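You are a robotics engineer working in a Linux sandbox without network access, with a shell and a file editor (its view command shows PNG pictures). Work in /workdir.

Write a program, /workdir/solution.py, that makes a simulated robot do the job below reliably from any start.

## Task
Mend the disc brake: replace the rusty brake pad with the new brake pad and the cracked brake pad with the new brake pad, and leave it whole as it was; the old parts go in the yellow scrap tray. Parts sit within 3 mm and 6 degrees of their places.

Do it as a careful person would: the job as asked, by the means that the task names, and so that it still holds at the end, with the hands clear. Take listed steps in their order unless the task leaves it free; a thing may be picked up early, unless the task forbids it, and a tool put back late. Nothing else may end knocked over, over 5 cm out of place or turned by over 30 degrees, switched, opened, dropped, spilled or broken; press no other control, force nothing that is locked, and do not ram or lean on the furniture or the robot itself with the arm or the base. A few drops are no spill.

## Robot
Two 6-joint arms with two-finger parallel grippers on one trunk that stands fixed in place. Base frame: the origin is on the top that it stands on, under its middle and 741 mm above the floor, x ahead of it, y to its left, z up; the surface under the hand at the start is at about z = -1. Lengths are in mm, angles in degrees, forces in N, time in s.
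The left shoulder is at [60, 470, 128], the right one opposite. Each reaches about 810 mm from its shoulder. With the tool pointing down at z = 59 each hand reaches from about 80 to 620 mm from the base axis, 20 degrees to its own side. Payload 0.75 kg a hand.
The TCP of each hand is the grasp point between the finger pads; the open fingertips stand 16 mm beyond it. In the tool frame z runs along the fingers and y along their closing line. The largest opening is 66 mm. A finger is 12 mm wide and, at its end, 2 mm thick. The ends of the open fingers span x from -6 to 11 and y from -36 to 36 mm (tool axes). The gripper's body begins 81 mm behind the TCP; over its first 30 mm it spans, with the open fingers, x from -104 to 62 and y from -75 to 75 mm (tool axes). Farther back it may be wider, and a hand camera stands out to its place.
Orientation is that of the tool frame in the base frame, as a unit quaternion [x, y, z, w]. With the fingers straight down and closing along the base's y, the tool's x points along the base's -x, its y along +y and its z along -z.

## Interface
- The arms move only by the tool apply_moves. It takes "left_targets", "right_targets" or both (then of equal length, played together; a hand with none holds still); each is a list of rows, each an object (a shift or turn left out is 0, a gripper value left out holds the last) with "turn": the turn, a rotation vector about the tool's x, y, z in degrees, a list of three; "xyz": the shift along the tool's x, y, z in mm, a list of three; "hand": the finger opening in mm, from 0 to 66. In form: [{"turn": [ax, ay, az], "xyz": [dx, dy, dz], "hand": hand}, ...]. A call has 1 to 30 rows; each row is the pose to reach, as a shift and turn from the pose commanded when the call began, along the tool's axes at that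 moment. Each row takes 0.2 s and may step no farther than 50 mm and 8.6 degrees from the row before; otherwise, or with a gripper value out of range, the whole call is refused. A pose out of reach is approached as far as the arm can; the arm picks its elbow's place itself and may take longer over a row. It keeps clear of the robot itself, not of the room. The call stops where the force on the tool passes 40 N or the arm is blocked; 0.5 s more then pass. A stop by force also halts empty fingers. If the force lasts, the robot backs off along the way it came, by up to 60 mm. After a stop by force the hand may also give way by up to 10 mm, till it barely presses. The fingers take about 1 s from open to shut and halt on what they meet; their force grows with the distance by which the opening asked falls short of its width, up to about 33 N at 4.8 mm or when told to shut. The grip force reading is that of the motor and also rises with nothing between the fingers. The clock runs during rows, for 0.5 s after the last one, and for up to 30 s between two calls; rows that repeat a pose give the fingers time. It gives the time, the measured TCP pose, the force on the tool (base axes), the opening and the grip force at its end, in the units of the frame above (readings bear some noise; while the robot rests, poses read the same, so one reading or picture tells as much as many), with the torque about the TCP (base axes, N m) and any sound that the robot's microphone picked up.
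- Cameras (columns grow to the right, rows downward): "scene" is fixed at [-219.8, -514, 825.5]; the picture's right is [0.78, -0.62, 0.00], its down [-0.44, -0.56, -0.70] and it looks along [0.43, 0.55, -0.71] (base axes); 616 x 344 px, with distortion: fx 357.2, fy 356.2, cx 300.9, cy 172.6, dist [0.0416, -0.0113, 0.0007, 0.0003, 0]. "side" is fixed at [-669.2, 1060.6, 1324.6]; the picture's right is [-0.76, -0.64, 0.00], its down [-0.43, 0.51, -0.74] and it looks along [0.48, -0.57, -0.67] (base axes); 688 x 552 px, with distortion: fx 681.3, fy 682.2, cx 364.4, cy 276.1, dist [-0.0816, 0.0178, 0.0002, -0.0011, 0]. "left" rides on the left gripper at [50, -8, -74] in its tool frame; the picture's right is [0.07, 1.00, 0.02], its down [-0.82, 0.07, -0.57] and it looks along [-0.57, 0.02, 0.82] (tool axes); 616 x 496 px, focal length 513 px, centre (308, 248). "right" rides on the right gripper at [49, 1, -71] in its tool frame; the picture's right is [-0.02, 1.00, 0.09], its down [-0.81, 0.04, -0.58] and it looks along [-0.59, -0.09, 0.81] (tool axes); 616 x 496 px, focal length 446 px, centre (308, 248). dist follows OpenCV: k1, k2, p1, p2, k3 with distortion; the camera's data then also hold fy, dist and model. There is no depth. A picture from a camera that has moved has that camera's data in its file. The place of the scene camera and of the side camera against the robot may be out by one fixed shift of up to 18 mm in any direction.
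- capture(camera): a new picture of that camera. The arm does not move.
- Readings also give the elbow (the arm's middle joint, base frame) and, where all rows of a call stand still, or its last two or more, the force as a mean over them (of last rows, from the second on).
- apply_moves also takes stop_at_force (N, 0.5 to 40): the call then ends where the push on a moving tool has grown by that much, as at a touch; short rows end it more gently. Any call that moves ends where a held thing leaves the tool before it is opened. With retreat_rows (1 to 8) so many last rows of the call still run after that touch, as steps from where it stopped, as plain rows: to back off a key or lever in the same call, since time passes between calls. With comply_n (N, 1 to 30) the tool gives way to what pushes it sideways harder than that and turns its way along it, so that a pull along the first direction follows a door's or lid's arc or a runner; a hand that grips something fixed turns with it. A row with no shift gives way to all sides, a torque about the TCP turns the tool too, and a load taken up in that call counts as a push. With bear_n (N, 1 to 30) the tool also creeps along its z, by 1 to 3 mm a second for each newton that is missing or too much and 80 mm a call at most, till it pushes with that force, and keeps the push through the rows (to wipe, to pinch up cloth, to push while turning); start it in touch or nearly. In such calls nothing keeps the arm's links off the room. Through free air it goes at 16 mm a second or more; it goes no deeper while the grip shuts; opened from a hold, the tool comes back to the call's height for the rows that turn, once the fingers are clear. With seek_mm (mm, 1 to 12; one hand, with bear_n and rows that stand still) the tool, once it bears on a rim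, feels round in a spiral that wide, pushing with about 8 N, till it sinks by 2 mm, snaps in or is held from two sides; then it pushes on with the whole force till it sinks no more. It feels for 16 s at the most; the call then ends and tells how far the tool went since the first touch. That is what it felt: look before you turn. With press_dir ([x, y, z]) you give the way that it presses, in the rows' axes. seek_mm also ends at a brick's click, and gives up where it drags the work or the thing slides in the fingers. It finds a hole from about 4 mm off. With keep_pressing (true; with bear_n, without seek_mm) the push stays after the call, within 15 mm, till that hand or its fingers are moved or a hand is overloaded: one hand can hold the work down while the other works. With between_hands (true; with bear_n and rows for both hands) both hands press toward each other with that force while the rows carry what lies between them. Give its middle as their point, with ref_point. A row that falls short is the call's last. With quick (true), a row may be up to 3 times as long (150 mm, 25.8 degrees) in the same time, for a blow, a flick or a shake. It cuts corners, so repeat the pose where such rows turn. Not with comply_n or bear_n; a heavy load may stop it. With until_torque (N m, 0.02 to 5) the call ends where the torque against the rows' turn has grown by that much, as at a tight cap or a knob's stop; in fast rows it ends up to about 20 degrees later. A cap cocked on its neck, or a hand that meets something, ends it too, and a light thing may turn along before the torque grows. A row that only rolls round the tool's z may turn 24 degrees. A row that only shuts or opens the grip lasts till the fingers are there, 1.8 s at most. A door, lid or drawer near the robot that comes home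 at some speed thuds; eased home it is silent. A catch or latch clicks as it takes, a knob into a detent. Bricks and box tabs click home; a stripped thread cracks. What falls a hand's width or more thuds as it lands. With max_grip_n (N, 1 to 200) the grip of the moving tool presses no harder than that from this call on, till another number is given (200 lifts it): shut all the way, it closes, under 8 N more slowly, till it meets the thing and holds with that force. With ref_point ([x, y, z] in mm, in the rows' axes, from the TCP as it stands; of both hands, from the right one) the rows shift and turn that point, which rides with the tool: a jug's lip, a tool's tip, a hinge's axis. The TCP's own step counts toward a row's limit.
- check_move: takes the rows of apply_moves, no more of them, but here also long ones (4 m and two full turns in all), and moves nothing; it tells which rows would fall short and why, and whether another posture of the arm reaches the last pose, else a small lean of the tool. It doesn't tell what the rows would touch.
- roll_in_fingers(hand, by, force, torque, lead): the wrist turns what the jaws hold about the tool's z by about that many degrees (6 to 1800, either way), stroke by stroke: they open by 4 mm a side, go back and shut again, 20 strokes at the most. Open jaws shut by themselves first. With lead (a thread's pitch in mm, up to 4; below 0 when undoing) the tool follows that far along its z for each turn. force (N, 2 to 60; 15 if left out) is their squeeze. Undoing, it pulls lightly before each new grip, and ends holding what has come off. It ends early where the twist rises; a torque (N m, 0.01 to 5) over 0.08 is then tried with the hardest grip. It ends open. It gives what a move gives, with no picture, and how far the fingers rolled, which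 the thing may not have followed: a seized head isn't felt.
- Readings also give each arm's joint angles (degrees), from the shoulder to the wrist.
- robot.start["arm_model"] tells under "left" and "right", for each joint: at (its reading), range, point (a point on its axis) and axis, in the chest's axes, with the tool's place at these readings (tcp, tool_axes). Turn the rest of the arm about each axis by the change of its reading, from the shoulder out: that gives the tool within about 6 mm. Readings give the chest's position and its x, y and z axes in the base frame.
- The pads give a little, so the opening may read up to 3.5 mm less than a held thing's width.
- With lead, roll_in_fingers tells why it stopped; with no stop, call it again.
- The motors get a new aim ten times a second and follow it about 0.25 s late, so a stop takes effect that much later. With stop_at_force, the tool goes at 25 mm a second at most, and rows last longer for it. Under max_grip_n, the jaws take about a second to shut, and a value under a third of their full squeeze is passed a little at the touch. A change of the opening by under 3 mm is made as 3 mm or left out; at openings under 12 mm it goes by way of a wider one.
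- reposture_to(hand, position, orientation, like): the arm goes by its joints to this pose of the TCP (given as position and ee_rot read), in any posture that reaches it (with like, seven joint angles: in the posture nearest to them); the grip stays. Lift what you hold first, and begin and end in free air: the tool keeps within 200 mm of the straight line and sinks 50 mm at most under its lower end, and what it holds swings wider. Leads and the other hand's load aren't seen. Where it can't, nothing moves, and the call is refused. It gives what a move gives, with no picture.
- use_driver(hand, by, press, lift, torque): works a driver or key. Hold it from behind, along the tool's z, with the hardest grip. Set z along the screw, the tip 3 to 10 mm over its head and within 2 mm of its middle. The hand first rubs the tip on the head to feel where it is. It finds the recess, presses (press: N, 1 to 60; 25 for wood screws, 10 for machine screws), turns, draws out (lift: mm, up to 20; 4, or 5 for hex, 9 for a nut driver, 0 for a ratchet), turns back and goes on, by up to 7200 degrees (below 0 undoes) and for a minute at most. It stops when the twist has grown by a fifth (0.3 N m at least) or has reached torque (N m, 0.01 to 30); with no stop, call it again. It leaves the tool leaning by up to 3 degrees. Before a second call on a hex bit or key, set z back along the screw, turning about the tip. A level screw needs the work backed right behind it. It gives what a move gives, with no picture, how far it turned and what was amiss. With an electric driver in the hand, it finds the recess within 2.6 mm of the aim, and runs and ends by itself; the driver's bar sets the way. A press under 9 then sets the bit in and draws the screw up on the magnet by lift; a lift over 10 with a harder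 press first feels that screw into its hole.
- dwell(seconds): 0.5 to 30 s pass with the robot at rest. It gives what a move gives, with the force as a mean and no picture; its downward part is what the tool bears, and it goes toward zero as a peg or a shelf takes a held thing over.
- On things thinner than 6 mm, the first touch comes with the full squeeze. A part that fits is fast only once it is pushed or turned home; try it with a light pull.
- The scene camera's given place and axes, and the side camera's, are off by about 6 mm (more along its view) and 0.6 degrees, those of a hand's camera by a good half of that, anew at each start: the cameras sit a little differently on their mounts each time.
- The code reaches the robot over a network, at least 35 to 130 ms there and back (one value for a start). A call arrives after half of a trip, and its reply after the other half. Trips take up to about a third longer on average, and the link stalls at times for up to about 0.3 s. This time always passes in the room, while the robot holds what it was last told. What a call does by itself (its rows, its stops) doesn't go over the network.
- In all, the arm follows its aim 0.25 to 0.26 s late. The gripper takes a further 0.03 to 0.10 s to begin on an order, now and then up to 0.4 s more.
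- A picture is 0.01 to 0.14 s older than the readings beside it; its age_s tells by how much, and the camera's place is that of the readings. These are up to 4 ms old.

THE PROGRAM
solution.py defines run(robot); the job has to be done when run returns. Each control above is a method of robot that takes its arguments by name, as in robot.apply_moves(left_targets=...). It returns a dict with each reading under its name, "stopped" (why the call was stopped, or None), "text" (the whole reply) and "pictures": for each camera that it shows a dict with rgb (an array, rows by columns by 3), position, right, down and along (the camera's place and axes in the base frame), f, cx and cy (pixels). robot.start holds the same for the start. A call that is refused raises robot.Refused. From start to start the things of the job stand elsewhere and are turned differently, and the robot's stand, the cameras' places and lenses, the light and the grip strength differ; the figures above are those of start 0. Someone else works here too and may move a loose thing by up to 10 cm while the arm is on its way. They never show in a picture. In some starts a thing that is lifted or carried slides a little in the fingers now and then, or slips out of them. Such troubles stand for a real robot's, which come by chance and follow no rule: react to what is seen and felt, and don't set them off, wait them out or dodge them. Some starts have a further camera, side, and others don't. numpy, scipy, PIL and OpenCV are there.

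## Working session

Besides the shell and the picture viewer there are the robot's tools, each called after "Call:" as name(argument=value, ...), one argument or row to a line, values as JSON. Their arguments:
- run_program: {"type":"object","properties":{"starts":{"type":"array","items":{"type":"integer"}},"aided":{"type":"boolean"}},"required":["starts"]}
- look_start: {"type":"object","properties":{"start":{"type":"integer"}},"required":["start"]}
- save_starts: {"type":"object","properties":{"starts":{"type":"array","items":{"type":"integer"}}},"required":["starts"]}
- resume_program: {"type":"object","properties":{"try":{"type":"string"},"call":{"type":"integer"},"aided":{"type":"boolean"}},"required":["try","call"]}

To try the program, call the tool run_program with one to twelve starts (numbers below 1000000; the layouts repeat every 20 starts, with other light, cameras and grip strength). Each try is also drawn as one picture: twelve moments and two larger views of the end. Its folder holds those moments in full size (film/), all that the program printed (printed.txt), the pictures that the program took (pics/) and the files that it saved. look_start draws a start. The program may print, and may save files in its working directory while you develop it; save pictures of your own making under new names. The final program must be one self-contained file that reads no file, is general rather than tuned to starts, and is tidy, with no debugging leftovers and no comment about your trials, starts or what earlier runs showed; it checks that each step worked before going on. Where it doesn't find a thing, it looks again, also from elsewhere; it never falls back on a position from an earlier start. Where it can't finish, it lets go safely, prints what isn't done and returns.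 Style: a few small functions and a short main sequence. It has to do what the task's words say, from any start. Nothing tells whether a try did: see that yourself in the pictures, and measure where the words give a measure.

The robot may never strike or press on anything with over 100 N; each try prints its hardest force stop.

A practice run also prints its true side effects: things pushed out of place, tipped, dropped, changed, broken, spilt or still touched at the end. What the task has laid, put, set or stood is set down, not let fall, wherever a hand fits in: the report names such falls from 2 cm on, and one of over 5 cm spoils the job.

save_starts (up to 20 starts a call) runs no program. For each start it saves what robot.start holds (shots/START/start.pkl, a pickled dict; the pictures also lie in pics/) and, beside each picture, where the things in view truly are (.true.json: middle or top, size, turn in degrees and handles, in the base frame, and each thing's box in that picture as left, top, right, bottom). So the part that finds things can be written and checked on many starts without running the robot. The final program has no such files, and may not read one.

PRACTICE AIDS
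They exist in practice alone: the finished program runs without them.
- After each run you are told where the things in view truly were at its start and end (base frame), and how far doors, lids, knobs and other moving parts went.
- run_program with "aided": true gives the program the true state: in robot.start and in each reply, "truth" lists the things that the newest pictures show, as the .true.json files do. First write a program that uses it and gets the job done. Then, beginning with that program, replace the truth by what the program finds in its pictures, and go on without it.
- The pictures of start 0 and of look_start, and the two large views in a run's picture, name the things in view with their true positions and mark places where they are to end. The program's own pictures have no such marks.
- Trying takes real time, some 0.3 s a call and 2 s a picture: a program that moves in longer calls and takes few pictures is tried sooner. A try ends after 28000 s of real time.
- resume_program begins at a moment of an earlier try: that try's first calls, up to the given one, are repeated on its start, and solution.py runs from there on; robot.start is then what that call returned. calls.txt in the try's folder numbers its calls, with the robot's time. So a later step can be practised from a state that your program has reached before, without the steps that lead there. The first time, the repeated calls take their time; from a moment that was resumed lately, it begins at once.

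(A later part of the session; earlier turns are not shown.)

```bash
cd /workdir && cat dev/p4_arm.py dev/p6_hand.py
```

```text
# ---------------------------------------------------------------- the arms

DOWN, UP = rot(y=180), np.array([0, 0, 1.0])
OPEN = 66.0
UPPER_ARM, FOREARM, HAND = (59.55, 300.0), 300.0, 199.8
JOINT_RANGE = np.array([(-170, 170), (-98, 66), (30, 172), (-170, 170), (12, 122), (-170, 170)])
STIFFNESS = np.array([1.3, 4.2, 3.9, 1.2, 1.3, 0.3])  # N m per degree
STICK = np.array([0.05, 0.05, 0.07, 0.12, 0.1, 0.25])  # smaller errors of a joint are left alone
SLACK = np.array([3.5, 3.5, 6, 6, 6, 8])  # so much lead with no force to match: the robot has dropped the command


class Trouble(Exception):
    """A step did not work out."""


class Astray(Trouble):
    """A part is not where this hand can take it."""


def aim(x, y, z, heading, tilt):
    """A pose of the tool whose fingers point down, tilted toward a heading, with the camera behind them."""
    return at(x, y, z) @ rot(z=heading) @ rot(y=-tilt) @ DOWN


class Arm:
    """Moves one soft arm. Joint angles are as read; offsets and trim turn them into true poses of the tool."""

    def __init__(self, robot, side):
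        self.robot, self.side = robot, side
        self.shoulder = np.add(robot.start["arm_model"][side]["point"][1], np.round(robot.start["chest position"]))
        self.offsets, self.trim, self.snapped = np.zeros(6), at(), False
        self.lag = np.outer((-1, 1), (0.3, 0.6, 0.5, 0.2, 0.25, 0.3))  # the command's lead, going back and forth
        self.command = self.read(robot.start)

    def read(self, reply):
        T = at(*reply[self.side + "_position"])
        T[:3, :3] = Rotation.from_quat(reply[self.side + "_ee_rot"]).as_matrix()
        self.q, self.opening = self.inverse(T), reply[self.side + "_grip_width"]
        self.force, self.snapped = np.array(reply[self.side + "_force"]), self.snapped or "snap" in str(reply.get("heard"))
        return T

    def elbow(self, q):
        return pose(self.shoulder, (0, 0, q[0])) @ rot(y=q[1]) @ pose((UPPER_ARM[0], 0, UPPER_ARM[1]), (0, q[2], 0))

    def forward(self, q):
        return self.elbow(q) @ pose((0, 0, FOREARM), (0, 0, q[3])) @ rot(y=q[4]) @ pose((0, 0, HAND), (0, 0, q[5]))

    def inverse(self, T):
        x, y, z = apply(T, (0, 0, -HAND)) - self.shoulder
        a, b, crook = norm(UPPER_ARM), FOREARM, np.arctan2(*UPPER_ARM)
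        d = np.clip(norm((x, y, z)), 10, a + b - 1e-6)
        lift = np.arctan2(np.hypot(x, y), z) - np.arccos((d * d + a * a - b * b) / (2 * a * d)) - crook
        q = np.degrees([np.arctan2(y, x), lift, np.arccos((d * d - a * a - b * b) / (2 * a * b)) + crook])
        R = inv(rot(z=q[0]) @ rot(y=q[1] + q[2])) @ T
        wrist = np.arctan2([R[1, 2], np.hypot(R[0, 2], R[1, 2]), R[2, 1]], [R[0, 2], R[2, 2], -R[2, 0]])
        return np.r_[q, np.degrees(wrist)]

    def tool(self, q):
        return self.forward(q + self.offsets) @ self.trim

    def joints(self, T):
        return self.inverse(T @ inv(self.trim)) - self.offsets

    @property
    def pose(self):
        return self.tool(self.q)

    def room(self, *poses):
        """The least that any joint has left to its limit at these poses."""
        q = np.array([self.joints(T) for T in poses])
        return min((q - JOINT_RANGE[:, 0]).min(), (JOINT_RANGE[:, 1] - q).min())

    def nearest(self, point, ahead=30):
        """The nearest point at the same height that the tool can well be held over, at least so far ahead of the shoulder."""
        way = np.maximum(point - self.shoulder, (ahead, -999, -999)) * (1, 1, 0)
        return np.r_[self.shoulder[:2], point[2]] + unit(way) * np.clip(norm(way), 210, 600)

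    def wind_up(self, q, force):
        """How far the joints' commands must lead for the tool to push with this force."""
        levers = np.array([middle(self.tool(q + 0.1 * e) - self.tool(q)) for e in np.eye(6)]) / np.radians(0.1) / 1000
        return levers @ force / STIFFNESS

    def send(self, path, hand=None):
        """Commands a path of joint angles; False if the robot stopped early."""
        poses = [self.command]
        for q in path:
            last, step = poses[-1], six(inv(poses[-1]) @ self.forward(q))
            n = int(max(norm(step[:3]) / 45, norm(step[3:]) / 8)) + 1
            poses += [last @ unsix(step * k / n) for k in range(1, n + 1)]
        for first in range(1, len(poses), 20):
            chunk = poses[first:first + 20]
            steps = [six(inv(self.command) @ T).tolist() for T in chunk]
            rows = [{"xyz": s[:3], "turn": s[3:], **({} if hand is None else {"hand": float(hand)})} for s in steps]
            try:
                reply = self.robot.apply_moves(**{self.side + "_targets": rows})
            except self.robot.Refused as refusal:
                raise Trouble(f"a move of the {self.side} arm was refused") from refusal
            reached = self.read(reply)
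            slack = (self.inverse(chunk[-1]) - self.q + self.wind_up(self.q, self.force) + 180) % 360 - 180
            if reply["stopped"] or (abs(slack) > SLACK).any():
                print('  !! slack', self.robot.n, slack) #D
                self.command = reached
                return False
            self.command = chunk[-1]
        return True

    def near(self, T):
        """Joint angles within their ranges that put the tool at the place of a pose, turned as much like it as can be."""
        outward = unit(np.cross(T[:3, 2], middle(T) - self.shoulder))
        leaning = (self.joints(pose(middle(T), outward * angle) @ at(*-middle(T)) @ T) for angle in range(0, 90, 2))
        q = next((q for q in leaning if q[2] > JOINT_RANGE[2, 0] and q[4] < JOINT_RANGE[4, 1]), None)
        if q is None:
            raise Trouble(f"the {self.side} arm does not reach")
        for _ in range(6):
            free, q = q, np.clip(q, *(JOINT_RANGE + (-3, 3)).T)
            if (q == free).all():
                break
            q = q + (self.joints(at(*middle(T - self.tool(q))) @ self.tool(q)) - q + 180) % 360 - 180
        return np.clip(q, *(JOINT_RANGE + (-3, 3)).T)

    def glide(self, goal, pace=30.0, via=(), force=None, hand=None, urge=0.0):
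        """Goes to a pose along straight lines, with each joint's command led against its friction and a force."""
        points = np.array([middle(self.pose), *via, middle(goal)])
        marks = np.cumsum(np.r_[0, norm(np.diff(points, axis=0), axis=1)])
        start, turn = self.q, self.near(goal) - self.q
        n = int(max(marks[-1] / pace, abs(turn).max() / 7)) + 1
        path = []
        for t in np.arange(1, n + 1) / n:
            T = self.tool(start + turn * t)
            T[:3, 3] = [np.interp(t * marks[-1], marks, c) for c in points.T]
            path.append(self.near(T))
        way, commands = np.zeros(6), []
        for before, q in zip([start, *path], path):
            way = np.clip(way + (q - before) / STICK, -1, 1)
            lead = self.lag.mean(0) + way ** 3 * (np.ptp(self.lag, axis=0) / 2 + urge)
            commands.append(q + lead + (0 if force is None else self.wind_up(q, force)))
        went = self.send(commands, hand)
        if went and force is None:
            for j in np.flatnonzero((abs(way) == 1) & ((n > 1) | (way * (self.q - start) > 0.1))):
                miss = np.clip((commands[-1] - self.q)[j] - self.lag[int(way[j] > 0), j], -0.6, 0.6)
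                self.lag[:, j] += miss * np.array((0.2, 0.45) if way[j] > 0 else (0.45, 0.2))
            self.lag = np.sort(self.lag, axis=0)
        return went

    def go(self, goal, within=0.7, pace=30.0, via=(), hand=None, point=(0, 0, 0), loose=(0, 0, 0)):
        """Goes through free air as near to a pose as it can, and corrects until a point of the tool is there.

        An error along the direction loose counts less.
        """
        if self.room(goal) < -3: print('  !! beyond range', self.joints(goal)) #D
        goal, urge, loose = self.tool(self.near(goal)), np.zeros(6), np.array(loose)
        for k in range(12):
            before = self.joints(goal) - self.q
            if not self.glide(goal, pace, () if k else via, hand=hand, urge=urge):
                raise Trouble(f"the {self.side} arm was stopped")
            stuck = (abs(before) > STICK) & ((self.joints(goal) - self.q) * np.sign(before) > 0.6 * abs(before))
            urge = np.where(stuck, np.minimum(urge + 0.07, 0.4), 0)
            off = apply(self.pose, point) - apply(goal, point)
            if max(norm(off - 0.6 * loose * (off @ loose)), 0.9 * gap(goal, self.pose)[1]) < within * (1 + 0.06 * k):
                break
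        else: print('  !! go left', off, gap(goal, self.pose)[1]) #D

    def travel(self, goal, height=0.0, within=6.0, hand=None):
        """Goes to a pose by rising, crossing at no less than a height, and sinking."""
        height = max(height, self.pose[2, 3], goal[2, 3])
        self.go(goal, within, 35, [self.nearest((*T[:2, 3], height), -200) for T in (self.pose, goal)], hand)

    def rest(self, hand=None, rows=1):
        """Stays where it is, with no strain on the joints."""
        self.send([self.q + self.lag.mean(0)] * rows, hand)

    def fingers(self, opening):
        self.rest(opening, 5)

    def shove(self, way, length, most, step=5.0, start=None):
        """Goes along a line against what resists it, with no more force than most, or until it snaps in; returns how far it got."""
        start = self.pose if start is None else start
        reach = done = middle(self.pose - start) @ way
        stalls, self.snapped = 0, False
        while done < length - 1 and stalls < 2 and not self.snapped:
            give = middle(self.tool(self.q + self.wind_up(self.q, way)) - self.pose) @ way
            ahead = min(done + step, length)
            reach = min(max(reach, done) + step, ahead + most * give)
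            force = max(reach - ahead, 0) / give
            self.glide(at(*way * ahead) @ start, step / 2 + 0.1, force=way * force)
            gain = middle(self.pose - start) @ way - done
            done += gain
            stalls += force > most - 0.01 and gain < 0.5
            print('   shove', self.robot.n, round(force, 1), round(done, 1), middle(self.pose - start) - way * done, six(self.pose @ inv(start))[3:], self.force, self.opening) #D
        self.rest()
        return done


# ---------------------------------------------------------------- hands and parts

PINCH = at(-3.6, 0, -12)  # from the middle of the fingertips to the tool's frame
POCKET = Shape([box(70, 70, (-20, 27))], step=100)  # a rack may hide so much of a standing pad
GRIPPER = Shape([box(25, 75, (-111, -81)), box((-104, 62), 20, (-111, -81)), box((40, 68), 25, (-81, -66)),
                 box(35, 35, (-220, -111))], step=10)
SLEEVE = Shape([box(30, 30, (100, FOREARM + 30))], step=25)
TRUNK = Shape([apply(at(-8) @ rot(y=-90), rod((-20, 55, 120), (56, 56, 45), sides=10)),
               apply(rot(y=-108), rod((60, 600), 36, sides=10)),
               *[apply(at(60, y) @ rot(y=-90), rod((-20, 180), 80, sides=8)) for y in (-470, 470)]], step=100)


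class Hand(Arm):
    """An arm with its camera, whose place on the gripper is measured from the fingers' outline."""

    def __init__(self, robot, side):
        super().__init__(robot, side)
        view = View(robot.start["pictures"][side])
        fit = Fit([view], [(finger_shapes(self.opening)[0], at())], self.pose, (2, 2, 4, 0.25, 0.25, 0.25), view.pose).search()
        self.bracket, self.camera = inv(self.pose) @ view.pose, inv(fit.pose) @ view.pose
        self.load = self.held = self.width = None  # the part in hand, its pose in the tool's frame, its width
        self.setbacks = 0  # with that part in this grip

    def view(self):
        time.sleep(0.3)
        view = View(self.robot.capture(camera=self.side)["pictures"][self.side])
        self.q = self.inverse(view.pose @ inv(self.bracket))
        return self.mounted(view)

    def mounted(self, view):
        view.pose, view.screens = self.pose @ self.camera, self.screens()
        return view

    def screens(self):
        """The fingers and what they hold, as (shape, pose)."""
        return [(finger_shapes(self.opening)[1], self.pose)] + ([(self.load.shape, self.pose @ self.held)] if self.load else [])

    def heading(self, point):
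        """The easy way to face a point: outward from the shoulder, but across if the point is near it."""
        way = (point - self.shoulder)[:2]
        return bearing(way) - np.sign(self.shoulder[1]) * np.interp(norm(way), (220, 360), (65, 0))

    def viewpoint(self, point, distance, dip, heading=None, roll=0.0):
        """The pose for viewing a point from a heading and dip, or from as near to that dip as the arm can."""
        heading = self.heading(point) if heading is None else heading
        lens = rot(z=roll) @ at(z=-distance) @ rot(y=25) @ at(*-middle(self.camera))
        poses = [aim(*point, heading, 90 - dip + change) @ lens for change in sorted(range(-20, 50, 4), key=abs)]
        return max(poses, key=lambda T: min(self.room(T), 2))

    def look(self, *where, height=0.0):
        self.travel(self.viewpoint(*where), height, 12, None if self.load else OPEN)
        return self.view()

    def retire(self):
        """Goes up and to its own side, out of the other hand's way."""
        side = np.sign(self.shoulder[1])
        self.travel(aim(*self.shoulder + (160, -190 * side, 200), -50 * side, 10), within=25)

    def send(self, path, hand=None):
        went = super().send(path, hand)
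        if self.load and self.opening < self.width - 3.5:
            raise Trouble(f"the {self.unload().name} left the fingers")
        return went

    def unload(self):
        part, self.load = self.load, None
        if part:
            part.pose = self.pose @ self.held
        return part

    def let_go(self, wider=20):
        """Opens the fingers and draws them back."""
        self.unload()
        self.fingers(min(self.opening + wider, OPEN))
        self.go(at(z=15) @ self.pose @ at(z=-35), 8, 12)


class Part:
    """A part of the brake at a scale. Its frame is the brake's while it sits in a seat that is not turned.

    Each kind tells: way and depth, how it comes out of its seat; tight, over how much of that depth it resists;
    crisp, the least share of its edges that show; tinted, how many of its solids have its colour;
    patch and size, where these are; rests, how it can lie;
    pinches, where the fingertips take it, as (point, turn, width, opening); draws, the same in its seat; tugs, the same
    to loosen it first; pushes, where they press it home; rolls, turns about the pin's axis that leave it the same;
    mouth and angles, where its way in is watched, and from which headings and dips.
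    """

    way, tinted, draws, tugs, pushes, rolls, flips = UP, 1, [], [], [], [0], [at()]
    mouth, angles = (0, 0, 25), [(-100, 18), (-48, 18)]

    def __init__(self, name, colour, scale, turn=0):
        self.name, self.colour, self.seat = name, colour, rot(z=turn)
        self.shape, self.depth = self.model(scale), self.depth * scale
        self.grips, self.seat_grips, self.first_grips = (
            [(at(*np.multiply(point, scale)) @ way @ PINCH, width * scale, opening) for point, way, width, opening in pinches]
            for pinches in (self.pinches, self.draws or self.pinches, self.tugs))
        self.twins = [at(z=9.5 * scale) @ rot(x=roll) @ at(z=-9.5 * scale) for roll in self.rolls]
        self.presses = [(at(*np.multiply(point, scale)) @ way @ PINCH, opening) for point, way, opening in self.pushes]
        self.pose, self.seated, self.screens, self.misses = None, False, [], []

    def centre(self, T=None):
        return apply(self.pose if T is None else T, (self.shape.corners.min(0) + self.shape.corners.max(0)) / 2)

    def lying(self, point, turn):
        """Its pose when it rests on a point, turned so."""
        return at(*(point - np.r_[self.centre(turn)[:2], apply(turn, self.shape.corners)[:, 2].min()])) @ turn

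    def lyings(self, point, count=None):
        """Its poses on a point, in so many of its rests and with any heading."""
        return np.array([self.lying(point, rot(z=yaw) @ rest) for rest in self.rests[:count] for yaw in range(0, 360, 30)])


def lean(heading, tilt):
    return aim(0, 0, 0, heading, tilt)


class Cover(Part):
    model, depth, tight, patch, size, crisp, faint = staticmethod(cover_shape), 55, 7, (0, 0, 17), 62, 0.75, 0.53
    rests = [at(), rot(x=90), rot(x=180), rot(y=-90)]
    pinches = [((0, 0, 26), lean(heading, tilt), 47.2, OPEN) for tilt in (25, 45, -45) for heading in (90, -90)]
    pinches += [((0, 0, 14), lean(heading, tilt), 47.2, OPEN) for tilt in (135, -135, 90, -90, 180, 0) for heading in (90, -90)]
    pinches += [((15, 27 * k, 16.5), lean(180 + 45 * k, 90) @ rot(z=roll), 33, 52) for k in (-1, 1, 0) for roll in (90, -90)]
    pushes = [((0, 0, 37), rot(y=-tilt) @ lean(heading, 0), 46) for tilt in (0, 20) for heading in (0, 180)]


class Pin(Part):
    model, depth, tight, patch, size, crisp, faint = staticmethod(pin_shape), 73.5, 50, (-52, 0, 9.5), 17, 0.52, 0.44
    way, rests, rolls = np.array([-1.0, 0, 0]), [rot(y=3) @ rot(x=-30)], [0, 15, -15, 30, -30, 45, -45]
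    mouth, angles = (-65, 0, 35), [(-100, 52), (-100, 14)]
    pinches = [((-52, 1.5, 6.9), rot(x=30) @ lean(heading, tilt), 16.2, 36) for tilt in (0, 30, -30) for heading in (0, 180)]
    pinches += [((x, 1, 7.8), rot(x=30) @ lean(heading, tilt), 7.2, 20) for x in (-28, 28) for tilt in (0, 30, -30) for heading in (0, 180)]
    draws = [((-35, 1.2, 7.4), rot(x=30) @ lean(0, 0), 7.2, 24)]
    tugs = [((-52, 0, 16), lean(90, 0), 17, 22), pinches[0]]
    pushes = [((-64.5, 2 * k, 6), rot(x=25 * k) @ lean(0, 17), 4) for k in (1, -1)]


class Pad(Part):
    model, depth, tight, patch, size, crisp, faint = staticmethod(pad_shape), 40.5, 4, (-17.5, 0, 0), 45, 0.57, 0.55
    tinted = 2
    rests, flips = [at(), rot(y=90), rot(y=-90)], [at(), at(-35) @ rot(z=180)]
    pinches = [((-17.5, 0, 41), lean(heading, tilt), 4.5, 26) for tilt in (25, 35, 45) for heading in (90, -90)]
    pinches += [((-17.5, 0, 40), lean(heading, tilt), 21.4, 40) for tilt in (55, -55) for heading in (0, 180)]
    pinches += [((-12.7, 0, -18), lean(heading, tilt), 54, OPEN) for tilt in (90, -90, 65, -65, 115, -115) for heading in (0, 180)]
    pinches += [((-17.5, 0, 14), lean(heading, tilt) @ at(z=1), 21.4, 40) for tilt in (90, -90) for heading in (0, 180)]
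    pinches += [((-12.7, 0, -22), lean(heading, tilt), 14.1, 34) for tilt in (90, -90, 150, -150) for heading in (90, -90)]
```

```bash
cd /workdir && cat dev/p1_geom.py dev/p2_shapes.py dev/p3_vision.py dev/p5_find.py; cat dev/final.sh dev/build.sh; cat dev/ed.py
```

```text
"""Mends a disc brake: cover off, pin out, old pads to the tray, new pads in, pin in, cover on.

Poses are 4 x 4 matrices, lengths mm, angles degrees. The brake's frame has its origin in the middle
of the caliper's top, x along the pin from head to tip, and z up.
"""
import contextlib
import functools
import time

import cv2
import numpy as np
from scipy.optimize import least_squares
from scipy.spatial import ConvexHull
from scipy.spatial.transform import Rotation

inv, norm = np.linalg.inv, np.linalg.norm


# ---------------------------------------------------------------- poses

def pose(shift=(0, 0, 0), turn=(0, 0, 0)):
    T = np.eye(4)
    T[:3, :3] = cv2.Rodrigues(np.radians(np.array(turn, float)))[0]
    T[:3, 3] = shift
    return T


def at(x=0, y=0, z=0):
    return pose((x, y, z))


def rot(x=0, y=0, z=0):
    return pose(turn=(x, y, z))


def six(T):
    """Shift and rotation vector of a pose."""
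    return np.r_[T[:3, 3], Rotation.from_matrix(T[:3, :3]).as_rotvec(degrees=True)]


def unsix(v):
    return pose(v[:3], v[3:])


def apply(T, points):
    return np.asarray(points, float) @ T[:3, :3].T + T[:3, 3]


def unit(v):
    return v / np.maximum(norm(v, axis=-1, keepdims=True), 1e-9)


def middle(T):
    return T[:3, 3]


def bearing(v):
    return np.degrees(np.arctan2(v[1], v[0]))


def gap(A, B):
    """The distance and the angle between two poses."""
    step = six(inv(A) @ B)
    return norm(step[:3]), norm(step[3:])


# ---------------------------------------------------------------- shapes

class Shape:
    """Convex solids with points along their edges. Blanks only hide things.

    Lines are (points, normal) drawn on faces; one with a null normal is the gleam along a polished rod.
    """

    def __init__(self, solids, blanks=(), lines=(), scale=1.0, step=1.5, seams=True):
        self.planes, corners, edges = [], [], []
        for k, solid in enumerate([*solids, *blanks]):
            hull = ConvexHull(np.array(solid, float) * scale)
            self.planes.append(np.unique(hull.equations.round(5), axis=0))
            if k < len(solids):
                for a, b in ((a, b) for a, near in enumerate(hull.neighbors) for b in near if a < b):
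                    na, nb = hull.equations[[a, b], :3]
                    if na @ nb < 0.9999:
                        edges.append((*np.intersect1d(hull.simplices[a], hull.simplices[b]) + len(corners), na, nb))
                corners += list(hull.points)
        for line, normal in lines:
            edges += [(len(corners) + i, len(corners) + i + 1, normal, normal) for i in range(len(line) - 1)]
            corners += list(np.array(line, float) * scale)
        self.corners = np.array(corners)
        rows = []
        for i, j, na, nb in edges:
            a, b = self.corners[i], self.corners[j]
            n = int(np.clip(round(norm(b - a) / step), 1, 45))
            rows += [np.r_[a + (b - a) * t, unit(b - a), na, nb] for t in (np.arange(n) + 0.5) / n]
        rows = np.array(rows)
        self.points, self.ways, self.na, self.nb = np.split(rows if seams else rows[self.holds(rows[:, :3]) < 2], 4, axis=1)
        bend = (self.na * self.nb).sum(1)
        self.sharp, self.gleams = (bend < 0.88) | (bend > 0.9999), ~self.na.any(1)

    def entries(self, eye, points):
        """For each solid, the share of the way from the eye to each point at which it is met (inf if not)."""
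        shares = np.full((len(self.planes), len(points)), np.inf)
        for row, planes in zip(shares, self.planes):
            slope = (points - eye) @ planes[:, :3].T + 1e-9
            t = -(planes[:, :3] @ eye + planes[:, 3]) / slope
            first = np.where(slope < 0, t, 0).max(1, initial=0)
            np.copyto(row, first, where=first < np.where(slope > 0, t, 1).min(1, initial=1))
        return shares

    def hides(self, eye, points):
        return (self.entries(eye, points) < 1).any(0)

    def holds(self, points):
        """For each point, in how many of the solids it lies."""
        return sum((points @ planes[:, :3].T + planes[:, 3] < 0.05).all(1) for planes in self.planes)

    def outline(self, eye):
        """Indices of the edge points that show from the eye."""
        to_eye = unit(eye - self.points)
        a, b = (self.na * to_eye).sum(1) > 0, (self.nb * to_eye).sum(1) > 0
        i = np.flatnonzero((a ^ b) | (a & b & self.sharp) | self.gleams)
        return i[~self.hides(eye, self.points[i] + 0.6 * to_eye[i] + 0.05 * (self.na[i] + self.nb[i]))]


def box(x, y, z):
    """Corners of a box; each span is a pair, or one number for a half width."""
    x, y, z = (s if np.ndim(s) else (-s, s) for s in (x, y, z))
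    return [(a, b, c) for a in x for b in y for c in z]


def slab(x, half):
    """A prism along x, from the half of its (y, z) profile."""
    return [(a, s * y, z) for a in x for s in (-1, 1) for y, z in half]


def rod(x, radius, y=0.0, z=0.0, sides=20):
    """A prism or cone along x, with a corner on top."""
    angles = np.arange(sides) * 2 * np.pi / sides
    return [(a, y + r * np.sin(t), z + r * np.cos(t)) for a, r in zip(x, np.broadcast_to(radius, len(x))) for t in angles]


def square(x, y, z):
    """The outline of a level rectangle, as a line of a Shape."""
    return [(-x, -y, z), (x, -y, z), (x, y, z), (-x, y, z), (-x, -y, z)], (0, 0, 1)


@functools.lru_cache
def finger_shapes(opening):
    """The fingers in the tool frame: their outline as the hand's camera sees it, and their bulk."""
    def pair(points):
        return [(np.array(points) + [0, opening / 2, 0]) * [1, s, 1] for s in (-1, 1)]

    rim = [(-13.75, 2.88, -25), (-1.36, 0, 16), (8.6, 0, 16), (8.6, 1.5, 16), (17.32, 18.04, -25)]
    middle = box((-14.7, 18.6), (2, 19), (-25,))
    bulk = [middle + box((-2.2, 9.4), (-0.7, 2.2), (16.7,)), middle + box((-24, 21.5), (4.5, 31), (-42, -62)),
            box((10, 22.3), (4.5, 30), (-37.5, -60))]
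    return (Shape([], lines=[(line, (0.6, 0, -0.8)) for line in pair(rim)], step=0.5),
            Shape([solid for points in bulk for solid in pair(points)], step=10))


def caliper_shape(s):
    """The caliper with its disc and base plate."""
    body = slab((-40.7, 40.7), [(50.4, 0), (60, -10), (60, -36.1), (38.5, -52.7)])
    plate = box(67.6, 140, (-136, -127.2))
    disc = slab((-4.9, 4.9), [(108.2 * np.cos(t), 108.2 * (np.sin(t) - 1)) for t in np.radians(np.arange(0, 90, 6))])
    pistons = [rod((k * 40.7, k * 49.5), 21.8, z=-26.9, sides=32) for k in (-1, 1)]
    bosses = [rod((k * 25, k * 34.8), 8.7, z=9.5) for k in (-1, 1)]
    bolts = [rod((-45, -40.7), 7, k * 47.5, -24, 8) for k in (-1, 1)]
    rails = [box(19, (k * 28.5, k * 32), (0, 4)) for k in (-1, 1)]
    bracket, nipple, hub = box((47, 55), 45, (-127.2, -20)), box((27, 35), (-52.5, -44.5), (0, 11.5)), rod((-30, 0), 58, 0, -126, 12)
    window = [([(k * 20.5, -27.5, 0), (k * 20.5, 27.5, 0)], (0, 0, 1)) for k in (-1, 1)]
    return Shape([body, plate, disc, *pistons, *bosses], [*bolts, *rails, bracket, nipple, hub], window, s)


def cover_shape(s):
    return Shape([box(23.6, 35.6, (0, 33))], lines=[square(21.2, 14.8, 33), (square(21.2, 33.2, 0)[0], (0, 0, -1))], scale=s)


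def pin_shape(s):
    head, neck = rod((-59.6, -44.1), 7.8, z=9.5), rod((-44.1, -34.8), 4.3, z=9.5)
    shaft = [(x, 0, 9.5) for x in np.linspace(-34, 38.7, 5)], (0, 0, 0)
    return Shape([head, neck], lines=[shaft], scale=s, step=0.5)


def pad_shape(s):
    x = (-19.73, -15.26)
    tab = slab(x, [(10.7, -2.3), (10.7, 50.8), (7.8, 54.9)])
    back = slab(x, [(25.4, -1.3), (27.3, -3.2), (27.3, -38.5), (25.4, -40.5)])
    lining = box((x[1], -5.6), 26.4, (-39.5, -5.4))
    hole = [([(a, y, z + 8.6) for y, z, _ in square(3.9, 3.9, 0)[0]], (k, 0, 0)) for a, k in zip(x, (-1, 1))]
    groove = [([(-5.6, y, -39.5), (-5.6, y, -5.4)], (1, 0, 0)) for y in (-0.8, 0.8)]
    return Shape([tab, back, lining], lines=hole + groove, scale=s, step=1.0, seams=False)


# ---------------------------------------------------------------- fitting shapes to pictures

GLEAM = 1.5  # the gleam on the pin's shaft lies this far over its axis, and is twice as wide


class View:
    """A picture, free of distortion, with its camera's pose and the screens [(shape, pose)] that stand in it."""

    def __init__(self, picture):
        self.f, self.centre = picture["f"], np.array([picture["cx"] - 0.5, picture["cy"] - 0.5])
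        self.rgb = np.ascontiguousarray(picture["rgb"], np.uint8)
        if "dist" in picture:
            lens = np.array([[self.f, 0, self.centre[0]], [0, self.f, self.centre[1]], [0, 0, 1]])
            given = lens * [1, picture.get("fy", self.f) / self.f, 1]
            self.rgb = cv2.undistort(self.rgb, given, np.array(picture["dist"], float), None, lens)
        self.pose, self.screens = at(*picture["position"]), []
        self.pose[:3, :3] = Rotation.from_matrix(np.c_[picture["right"], picture["down"], picture["along"]]).as_matrix()
        self.size = np.array(self.rgb.shape[1::-1])
        self.smooth = np.sqrt(cv2.GaussianBlur(self.rgb.astype(np.float32), (0, 0), 0.8) + 8) * 16
        self.grain = 0.5 + float(np.median(norm(self.smooth[:, 2:] - self.smooth[:, :-2], axis=2))) / 2
        self.maps = {}

    def project(self, points):
        points = (points - middle(self.pose)) @ self.pose[:3, :3]
        return points[..., :2] / np.maximum(points[..., 2:], 1) * self.f + self.centre

    def rays(self, pixels, depth):
        """The points that pixels show at a depth."""
        return apply(self.pose, np.c_[(np.reshape(pixels, (-1, 2)) - self.centre) / self.f, np.ones(np.size(pixels) // 2)] * depth)

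    def cast(self, pixels, height):
        """Where the rays through pixels come down to a height."""
        eye = self.pose[2, 3]
        return self.rays(pixels, (eye - height) / np.maximum(eye - self.rays(pixels, 1)[:, 2:], 0.05))

    def sample(self, pixels):
        return cv2.remap(self.smooth, pixels.astype(np.float32), None, cv2.INTER_LINEAR, borderMode=cv2.BORDER_REPLICATE)

    def hidden(self, points, screens):
        behind = np.zeros(len(points), bool)
        for shape, T in screens:
            behind[~behind] = shape.hides(apply(inv(T), middle(self.pose)), apply(inv(T), points[~behind]))
        return behind

    def clear(self, screens):
        """The mask of what lies beside some screens."""
        grid = np.mgrid[2:self.size[0]:4, 2:self.size[1]:4].T
        hidden = self.hidden(self.rays(grid, 1500), screens).reshape(grid.shape[:2]).astype(np.uint8)
        return cv2.resize(cv2.dilate(hidden, None), self.size.tolist()) == 0

    def outline(self, parts, X, screens=(), margin=-4):
        """The visible edge points of parts [(shape, pose)] of a body at X, in its frame, their directions, and which gleam."""
        found, eye = [], middle(self.pose)
        for k, (shape, T) in enumerate(parts):
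            i = shape.outline(apply(inv(X @ T), eye))
            points = apply(X @ T, shape.points[i]) + np.outer(shape.gleams[i], (0, 0, GLEAM))
            pixels = self.project(points)
            keep = (pixels > -margin).all(1) & (pixels < self.size - 1 + margin).all(1)
            others = [(s, X @ U) for n, (s, U) in enumerate(parts) if n != k]
            keep[keep] = ~self.hidden((points + 0.6 * unit(eye - points))[keep], [*others, *screens, *self.screens])
            found.append((apply(inv(X), points[keep]), shape.ways[i[keep]] @ T[:3, :3].T, shape.gleams[i[keep]]))
        return [np.concatenate(column) for column in zip(*found)]

    def normals(self, X, points, ways):
        along = unit(self.project(apply(X, points + 0.2 * ways)) - self.project(apply(X, points)))
        return along[:, ::-1] * [1, -1]

    def crossings(self, pixels, normals, reach, flanks):
        """Where edges, or bright ridges with flanks so far off, cross each normal, and how clear they are (0 to 1)."""
        t = np.arange(-reach - 2, reach + 3.0)
        line = pixels[:, None] + t[None, :, None] * normals[:, None]
        side = (normals[:, ::-1] * [1, -1])[:, None]
        a, b, c = (self.sample(line + k * side) for k in (-2, 0, 2))
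        mean = (a + b + c) / 3
        g = norm(mean[:, 2:] - mean[:, :-2], axis=2) / 2
        if flanks.any():
            beside = np.maximum(*(self.sample(line + k * (flanks[:, None] * normals)[:, None]).min(2) for k in (-1, 1)))
            g[flanks > 0] = (mean.min(2) - beside)[flanks > 0, 1:-1] / 2
        lo, mid, hi = g[:, :-2], g[:, 1:-1], g[:, 2:]
        clear = np.maximum(mid - 0.8 * self.grain - norm(a - c, axis=2)[:, 2:-2] / 4, 0) * ((mid >= lo) & (mid > hi))
        return t[2:-2] + np.clip(0.5 * (hi - lo) / np.maximum(2 * mid - lo - hi, 1e-3), -1, 1), clear / (clear + 1.5 * self.grain)

    def edge_maps(self, cell):
        """For eight directions, how near each cell of the picture is to an edge of that direction."""
        if cell not in self.maps:
            soft = cv2.GaussianBlur(self.smooth, (0, 0), 0.9)
            gy, gx = np.gradient(soft, axis=(0, 1))
            maps = []
            for t in np.arange(8) * np.pi / 8:
                g = norm(gx * np.cos(t) + gy * np.sin(t), axis=2) - 2 * norm(gy * np.cos(t) - gx * np.sin(t), axis=2)
                g = np.maximum(g - 0.3 * self.grain, 0).astype(np.float32)
                g = cv2.dilate(g / (g + 1.5 * self.grain), np.ones((cell | 1, cell | 1), np.uint8))
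                maps.append(cv2.GaussianBlur(g, (0, 0), 0.6 * cell)[::cell, ::cell])
            self.maps[cell] = np.array(maps) - 0.7 * np.mean(maps, axis=0)
        return self.maps[cell]

    def matches(self, X, points, ways, cell, r, weights=1.0, shift=0):
        """How well an outline at X, less a shift in pixels, meets the edges when slid by up to r cells each way."""
        every = len(points) // 250 + 1
        points, ways, maps = points[::every], ways[::every], self.edge_maps(cell) * weights
        turns = np.round(bearing(self.normals(X, points, ways).T) / 22.5).astype(int) % 8
        cells = np.round((self.project(apply(X, points)) - shift) / cell).astype(int)
        cells = np.clip(cells, -r - 1, np.array(maps.shape[:0:-1]) + r) + r + 1
        padded, n = np.pad(maps, ((0,), (2 * r + 1,), (2 * r + 1,))), 2 * r + 1
        return every * sum((padded[t, v:v + n, u:u + n] for t, (u, v) in zip(turns, cells)), np.zeros((n, n), np.float32))


class Fit:
    """The pose of a body, drawn from a guess onto the edges in some views.

    spread is the guess's uncertainty along and about the axes of pivot, by default the base's at the body's middle.
    """

    def __init__(self, views, parts, guess, spread, pivot=None, screens=()):
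        self.views, self.parts, self.screens = views, parts, screens
        self.pivot = at(*apply(guess @ parts[0][1], parts[0][0].corners.mean(0))) if pivot is None else pivot
        self.body, self.spread = inv(self.pivot) @ guess, np.array(spread, float)
        self.change, self.score, self.share, self.count = np.zeros(6), -1e9, 0.0, 0

    def placed(self, change):
        return self.pivot @ unsix(change * self.spread) @ self.body

    @property
    def pose(self):
        return self.placed(self.change)

    def slopes(self, view, change, points):
        pixels = view.project(apply(self.placed(change), points))
        moved = [view.project(apply(self.placed(change + 0.01 * e), points)) for e in np.eye(6)]
        return pixels, (np.stack(moved, axis=2) - pixels[..., None]) / 0.01

    def refine(self, change=None, widths=(5, 3, 2, 1.2, 0.8)):
        """Descends from one start, and keeps the result if it is the best so far."""
        change = self.change if change is None else change
        for k, width in enumerate(widths):
            X, rows = self.placed(change), []
            if k % 2 == 0:
                outlines = [view.outline(self.parts, X, self.screens) for view in self.views]
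            for view, (points, ways, gleams) in zip(self.views, outlines):
                if len(points) > 11:
                    normals, (pixels, slopes) = view.normals(X, points, ways), self.slopes(view, change, points)
                    flanks = gleams * (0.5 + GLEAM * view.f / norm(apply(X, points) - middle(view.pose), axis=1))
                    rows.append((np.einsum("nc,nck->nk", normals, slopes), *view.crossings(pixels, normals, int(3 * width + 2), flanks)))
            if not rows:
                return self
            (slopes, where, clear), step = map(np.vstack, zip(*rows)), np.zeros(6)
            for _ in range(8):
                pull = clear * np.exp(-0.5 * ((where - (slopes @ step)[:, None]) / width) ** 2)
                weight = pull.max(1) / (1 + width ** 2)
                misses = (pull * where).sum(1) / (pull.sum(1) + 1e-9)
                step = np.linalg.solve(slopes.T @ (slopes * weight[:, None]) + np.eye(6), slopes.T @ (weight * misses) - change)
            change = change + step
        score = (pull.max(1) - 0.12).sum() - 2 * change @ change
        if score > self.score:
            self.change, self.score, self.count, self.share = change, score, len(pull), (pull.max(1) > 0.2).mean()
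        return self

    def slide(self, change, cell, weights=1.0):
        """Slides one outline over the first view, whose cells have weights; gives the two best matches as (match, change)."""
        view, X = self.views[0], self.placed(change)
        points, ways, _ = view.outline(self.parts, X, self.screens, margin=20)
        if len(points) < 12:
            return
        pixels, slopes = self.slopes(view, change, points)
        slope = slopes.mean(0)
        r = int(np.clip(2.5 * norm(slope, axis=1).max(), 6, 150) / cell)
        match = view.matches(X, points, ways, cell, r, weights, slope @ change)
        for _ in range(2):
            (v, u), best = np.unravel_index(match.argmax(), match.shape), change
            for _ in range(2):
                now = view.project(apply(self.placed(best), points)).mean(0) - pixels.mean(0)
                best = best + np.linalg.pinv(slope, 0.02) @ (np.array([u - r, v - r]) * cell - slope @ change - now)
            yield match[v, u] - 0.5 * best @ best, best
            match[max(v - 3, 0):v + 4, max(u - 3, 0):u + 5] = -1e9

    def search(self, tries=8, starts=4, cell=3):
        """Slides the outlines of several likely poses over the first view, and refines the best matches."""
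        changes = [np.zeros(6), *np.random.default_rng(0).normal(size=(tries - 1, 6)) * 0.9]
        matches = sorted((match for change in changes for match in self.slide(change, cell)), key=lambda m: -m[0])
        for _, change in matches[:starts]:
            self.refine(change, (7, 5, 3, 2, 1.2, 0.8))
        return self.refine()


# ---------------------------------------------------------------- colours

# least and most hue (degrees), saturation, and brightness against the bench
RED, BLUE = ((-55, 30), (0.45, 1), (0.3, 9)), ((195, 260), (0.35, 1), (0.3, 9))
YELLOW, BRASS = ((31, 70), (0.5, 1), (0.4, 9)), ((24, 65), (0.35, 1), (0.3, 9))
RUST = (5, 31), (0.38, 1), (0.1, 9)
GREY, DARK = ((-60, 300), (0, 0.3), (0, 1.35)), ((-60, 300), (0, 0.3), (0, 0.83))


@functools.lru_cache(4)
def coloured(view, colour):
    """The mask of a colour in a view, whose greyish parts give the white balance; screens are left out."""
    rgb = cv2.GaussianBlur(view.rgb.astype(np.float32), (0, 0), 1.0) + 1
    clear = view.clear(view.screens)
    grey = rgb[clear & (rgb.min(2) > 0.7 * rgb.max(2))]
    hsv = cv2.cvtColor(rgb / (np.median(grey, axis=0) if len(grey) else 120), cv2.COLOR_RGB2HSV)
    hsv[..., 0] = (hsv[..., 0] + 60) % 360 - 60
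    return cv2.inRange(hsv, *np.array(colour, np.float32).T.copy()) * clear


def overlap(view, part, X, screens):
    """How well the coloured solids of a part at X cover the patch of that colour round it (0 to 1)."""
    corners = view.project(apply(X, part.shape.corners))
    (left, top), (right, bottom) = np.clip([corners.min(0) - 8, corners.max(0) + 8], 0, view.size).astype(int)
    pixels = np.mgrid[left:right:2, top:bottom:2].reshape(2, -1).T
    eye, points = middle(view.pose), view.rays(pixels, 1500)
    shares = part.shape.entries(apply(inv(X), eye), apply(inv(X), points))
    expected = (shares.min(0) < 1) & (shares.argmin(0) < part.tinted)
    expected &= ~view.hidden(eye + (points - eye) * shares.min(0, initial=1)[:, None], [*screens, *view.screens])
    seen = coloured(view, part.colour)[pixels[:, 1], pixels[:, 0]] > 0
    astray = 0 if part.colour in (GREY, DARK) else (seen & ~expected & ~view.hidden(points, screens)).sum()
    return (expected & seen).sum() / (expected.sum() + 0.6 * astray + 10)


def merit(fit, part, expected=True):
    """How surely a fit shows a part, by its edges and its colour; 0 if either speaks against it."""
    fill = max(overlap(view, part, fit.pose, fit.screens) for view in fit.views)
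    fit.fill = fill #D
    least_fill, least_share = (0.15, part.faint) if expected else (0.45, part.crisp)
    sure = fill > least_fill and fit.share > least_share and fit.count > 190
    return sure * max(fit.score, 0) * fit.share * fill


def blobs(view, colour, height, width, screens=()):
    """The outlines of patches of a colour that are roughly so wide at a height, likeliest first."""
    found = []
    for contour in cv2.findContours(coloured(view, colour) * view.clear(screens), cv2.RETR_EXTERNAL, cv2.CHAIN_APPROX_NONE)[0]:
        points = view.cast(contour, height)
        size = np.sqrt(cv2.contourArea(points[:, :2].astype(np.float32))) / width
        if 0.3 < size < 2.5 and (abs(points.mean(0)[:2] - (300, 0)) < (330, 620)).all():
            found.append((abs(np.log(size)), points))
    return [points for _, points in sorted(found, key=lambda f: f[0])]


cd /workdir; cat dev/p[1-9]_*.py | grep -v '#D$' | python3 -c "import sys; sys.stdout.write(sys.stdin.read().rstrip() + '\n')" > solution.py; python3 -m py_compile solution.py && wc -l solution.py
cd /workdir; cat dev/p[1-9]_*.py dev/dbg.py > solution.py; python3 -m py_compile solution.py && wc -l solution.py
import glob
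def sub(n,*pairs):
    f=glob.glob(f'/workdir/dev/p{n}_*.py')[0] if isinstance(n,int) else '/workdir/dev/'+n
    t=open(f).read()
    for a,b in zip(pairs[::2],pairs[1::2]):
        if '…' in a:
            x,y=a.split('…');assert t.count(x)==1,(t.count(x),x);i=t.index(x);j=t.index(y,i+len(x)) if y else len(t);t=t[:i]+b+t[j:]
        else:
            assert a in t,a;t=t.replace(a,b)
    open(f,'w').write(t)
```

```bash
cd /workdir && ls; cat dev/log.sh dev/brief.sh; ls tries | tail -20 2>/dev/null
```

```text
__pycache__
dev
old
pics
runs
shots
solution.py
start0
# log.sh run[.start] [grep pattern] [from pattern]
cd /workdir; r=${1%%.*}; s=${1#*.}; [ "$s" = "$1" ] && s='*'
for d in runs/$(printf %03d $((10#$r)))_start$s; do echo $d; sed -n "/${3:-.}/,\$p" $d/printed.txt | grep -v -e '^ *[~^]*$' -e '^ *File' -e Traceback -e 'try: main' | grep -E -e "${2:-.}" | sed 's/  */ /g; s/\[ /[/g; s/\. / /g; s/ \]/]/g' | awk '/^ shove/{printf "%s/%s ", $3,$4; s=1; next} {if(s)print ""; s=0; print substr($0,1,220)}'; done
# brief.sh run[.start]: only what is out of the ordinary
bash /workdir/dev/log.sh $1 'Setback|!! [cg]|Trouble|Error|Not done|END' | grep -v -E '!! call [0-9]+ (pop|snap) *$' | sed 's/stopped in row . //; s/; the comman[a-z ]*//; s/time_s.*/SHORT/' | cut -c1-130 | awk '{if(/^runs/){n=0; printf "\n%s: ", substr($0,6)} else if(++n<44) printf "%s| ", $0}'; echols: cannot access 'tries': No such file or directory
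```

```bash
cd /workdir && bash dev/log.sh 30.69 'shove|grasp|Setback|!!|at call' | head -70 | cut -c1-260; cat dev/dbg.py
```

```text
runs/030_start69
 !! call 29 == park pad cover
0.0/7.0 0.2/13.4 0.5/20.7 0.0/2.8 0.5/7.9 
grasp pad cover 0 0 5 off [-0.9 0.3 1.7 -0.1 -0.3 -0.2] opening 47.0 47.7
 !! call 50 pop 
0.0/3.6 0.7/5.9 2.1/10.5 2.3/16.1 2.0/20.2 2.5/25.2 2.5/32.3 1.4/37.8 1.2/41.3 1.9/47.2 1.5/53.0 1.0/58.2 1.0/62.7 1.7/70.1 0.0/5.4 0.0/10.5 0.0/15.2 0.2/15.6 2.0/15.8 2.0/15.7 
 !! call 76 == park pad pin
0.0/6.7 0.0/13.9 0.0/21.0 0.0/3.8 1.0/8.3 
grasp pad pin 0 1 5 off [-1.1 -0.6 0.7 0.3 -0.7 -0.4] opening 15.1 16.4
0.0/-0.1 1.4/-0.1 2.7/-0.0 4.1/-0.0 5.5/-0.0 6.8/0.0 8.2/0.1 9.5/0.1 10.9/0.2 12.2/0.3 13.6/0.4 14.9/0.5 16.2/0.7 17.5/0.9 
 !! call 108 stopped in row 2 (right hand): the arm was blocked; the commanded pose is now the measured 
 !! slack 108 [8.2 -0.9 0.3 3.6 0.9 -0.2]
18.8/0.7 
 !! call 109 stopped in row 3 (right hand): the arm was blocked; the commanded pose is now the measured 
 !! slack 109 [8.1 -1.4 0.1 3.3 1.1 -0.3]
20.2/1.1 
 !! call 110 stopped in row 3 (right hand): the arm was blocked; the commanded pose is now the measured 
 !! slack 110 [8.9 -1.3 0.4 3.6 1.1 -0.1]
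21.5/1.4 
 !! call 111 stopped in row 3 (right hand): the arm was blocked; the commanded pose is now the measured 
 !! slack 111 [9.6 -1.4 0.2 3.4 1.4 -0.2]
22.7/2.6 
 !! call 112 stopped in row 4 (right hand): the arm was blocked; the commanded pose is now the measured 
 !! slack 112 [9.7 -0.9 -0.1 3.4 1.4 0.2]
23.8/3.7 
 !! call 113 stopped in row 4 (right hand): the arm was blocked; the commanded pose is now the measured 
 !! slack 113 [10.3 -1.3 0.3 3.6 1.5 -0.5]
24.8/4.2 
 !! call 114 stopped in row 4 (right hand): the arm was blocked; the commanded pose is now the measured 
 !! slack 114 [10.5 -0.4 0.2 3.9 1.3 -0.4]
26.1/7.3 
 !! call 115 stopped in row 4 (right hand): the arm was blocked; the commanded pose is now the measured 
 !! slack 115 [10.9 -1 0.7 3.3 1.3 0.2]
26.6/9.4 
 !! call 116 stopped in row 4 (right hand): the arm was blocked; the commanded pose is now the measured 
 !! slack 116 [11.3 -1 0.3 3 1.8 0.7]
27.4/9.6 
 !! call 117 stopped in row 4 (right hand): the arm was blocked; the commanded pose is now the measured 
 !! slack 117 [11.9 -0.2 -0.7 3.5 1.6 0.4]
28.8/10.6 
 !! call 118 stopped in row 4 (right hand): the arm was blocked; the commanded pose is now the measured 
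 !! slack 118 [12.2 -0.4 -0.8 3.3 1.8 0.6]
29.8/11.5 
 !! call 119 stopped in row 4 (right hand): the arm was blocked; the commanded pose is now the measured 
 !! slack 119 [12.5 -0.1 -0.4 4 1.5 -0.4]
31.3/12.6 
 !! call 120 stopped in row 4 (right hand): the arm was blocked; the commanded pose is now the measured 
 !! slack 120 [12.7 -0.2 -0.3 3.8 1.4 -0.6]
32.6/15.1 0.0/7.1 0.3/14.0 0.3/16.9 3.0/17.4 3.0/22.7 0.0/2.9 0.9/7.9 
grasp pad pin 0 0 5 off [1.1 -0.2 0.4 0.2 0.2 0.2] opening 14.3 7.3
Setback: the pad pin was missed.
 at call 141
0.0/7.6 0.0/16.3 1.5/25.4 0.0/5.2 2.0/5.3 2.0/5.4 
grasp pad pin 0 0 5 off [-1 -0.1 -1.8 0.3 -0.6 -0.1] opening 16.4 17.2
0.0/0.1 1.2/0.1 2.4/0.3 3.7/0.2 4.9/0.3 6.1/0.6 7.3/0.7 8.5/0.8 9.8/0.7 11.0/0.8 12.3/0.9 13.5/0.9 14.7/0.9 16.0/1.0 17.2/1.2 
 !! call 195 stopped in row 2 (right hand): the arm was blocked; the commanded pose is now the measured 
 !! slack 195 [7.7 -1.6 0.4 4 -0.7 0.2]
18.4/0.5 
 !! call 196 stopped in row 3 (right hand): the arm was blocked; the commanded pose is now the measured 
 !! slack 196 [8.4 -1.2 -0.5 4.4 0.3 0]
19.8/0.7 
 !! call 197 stopped in row 4 (right hand): the arm was blocked; the commanded pose is now the measured 
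 !! slack 197 [8.5 -0.2 -0.7 4.5 -0.4 0.1]
21.0/2.8 
 !! call 198 stopped in row 4 (right hand): the arm was blocked; the commanded pose is now the measured 
 !! slack 198 [8.6 -1 -0.4 4.7 0.2 0.7]
21.7/2.9 
 !! call 199 stopped in row 4 (right hand): the arm was blocked; the commanded pose is now the measured 
 !! slack 199 [9.6 0.2 -1.1 4.5 0.2 0.6]
22.9/5.7 

import pickle, traceback
np.set_printoptions(precision=1, suppress=True, linewidth=250, legacy='1.25')
LOG, FITS = [], []
class Spy:
    def __init__(s, robot): s.r = robot; s.start = robot.start; s.Refused = robot.Refused; s.n = 0; s.last = robot.start
    def __getattr__(s, name):
        def call(**kw):
            r = getattr(s.r, name)(**kw); s.n += 1
            if 'time_s' in r: s.last = r
            e = {k: v for k, v in r.items() if k not in ('pictures', 'text')}
            extra = {k: v for k, v in e.items() if v and not k.startswith(('left', 'right', 'chest', 'time', 'truth', 'taken', 'stops so'))}
            if extra: print('  !! call', s.n, (e.get('stopped') or '')[:90], e.get('heard') or '', [k for k in extra if not k.startswith(('stopped', 'heard'))] or '')
            if name == 'apply_moves' and 'short' in r['text']: print('  !! call', s.n, r['text'][:400].replace('\n', ' | '))
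            LOG.append(dict(n=s.n, name=name, kw=kw, r=e, text=r.get('text')))
            return r
        return call
def tell(what, fit, *more):
    print(SPY.n, what, fit.change * fit.spread, 'share %.2f' % fit.share, fit.count, 'fill %.2f' % fit.fill if hasattr(fit, 'fill') else '', *more)
    for v in fit.views:
        P, *_ = v.outline(fit.parts, fit.pose, fit.screens)
        FITS.append(dict(n=getattr(v, 'n', 0), at=SPY.n, what=what, px=v.project(apply(fit.pose, P)).astype(np.float32), share=fit.share, X=fit.pose, cam=v.pose))
_search, _view = Fit.search, Hand.view
def _s(*a, **k):
    fit = _search(*a, **k); name = traceback.extract_stack(limit=2)[0].name
    if name not in ('recognise', '<genexpr>', '<listcomp>', 'inspect', '__init__'): tell(name, fit)
    return fit
Fit.search = _s
def _v(self):
    v = _view(self); v.n = SPY.n; return v
Hand.view = _v
main = run
def run(robot):
    global SPY
    SPY = Spy(robot); t = time.process_time()
    try: main(SPY)
    except Exception: print(traceback.format_exc())
    print('END calls', SPY.n, 'time', SPY.last['time_s'], 'cpu', round(time.process_time() - t))
    pickle.dump((LOG, FITS), open('log.pkl', 'wb'))
    print(' ' * 3000)
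```

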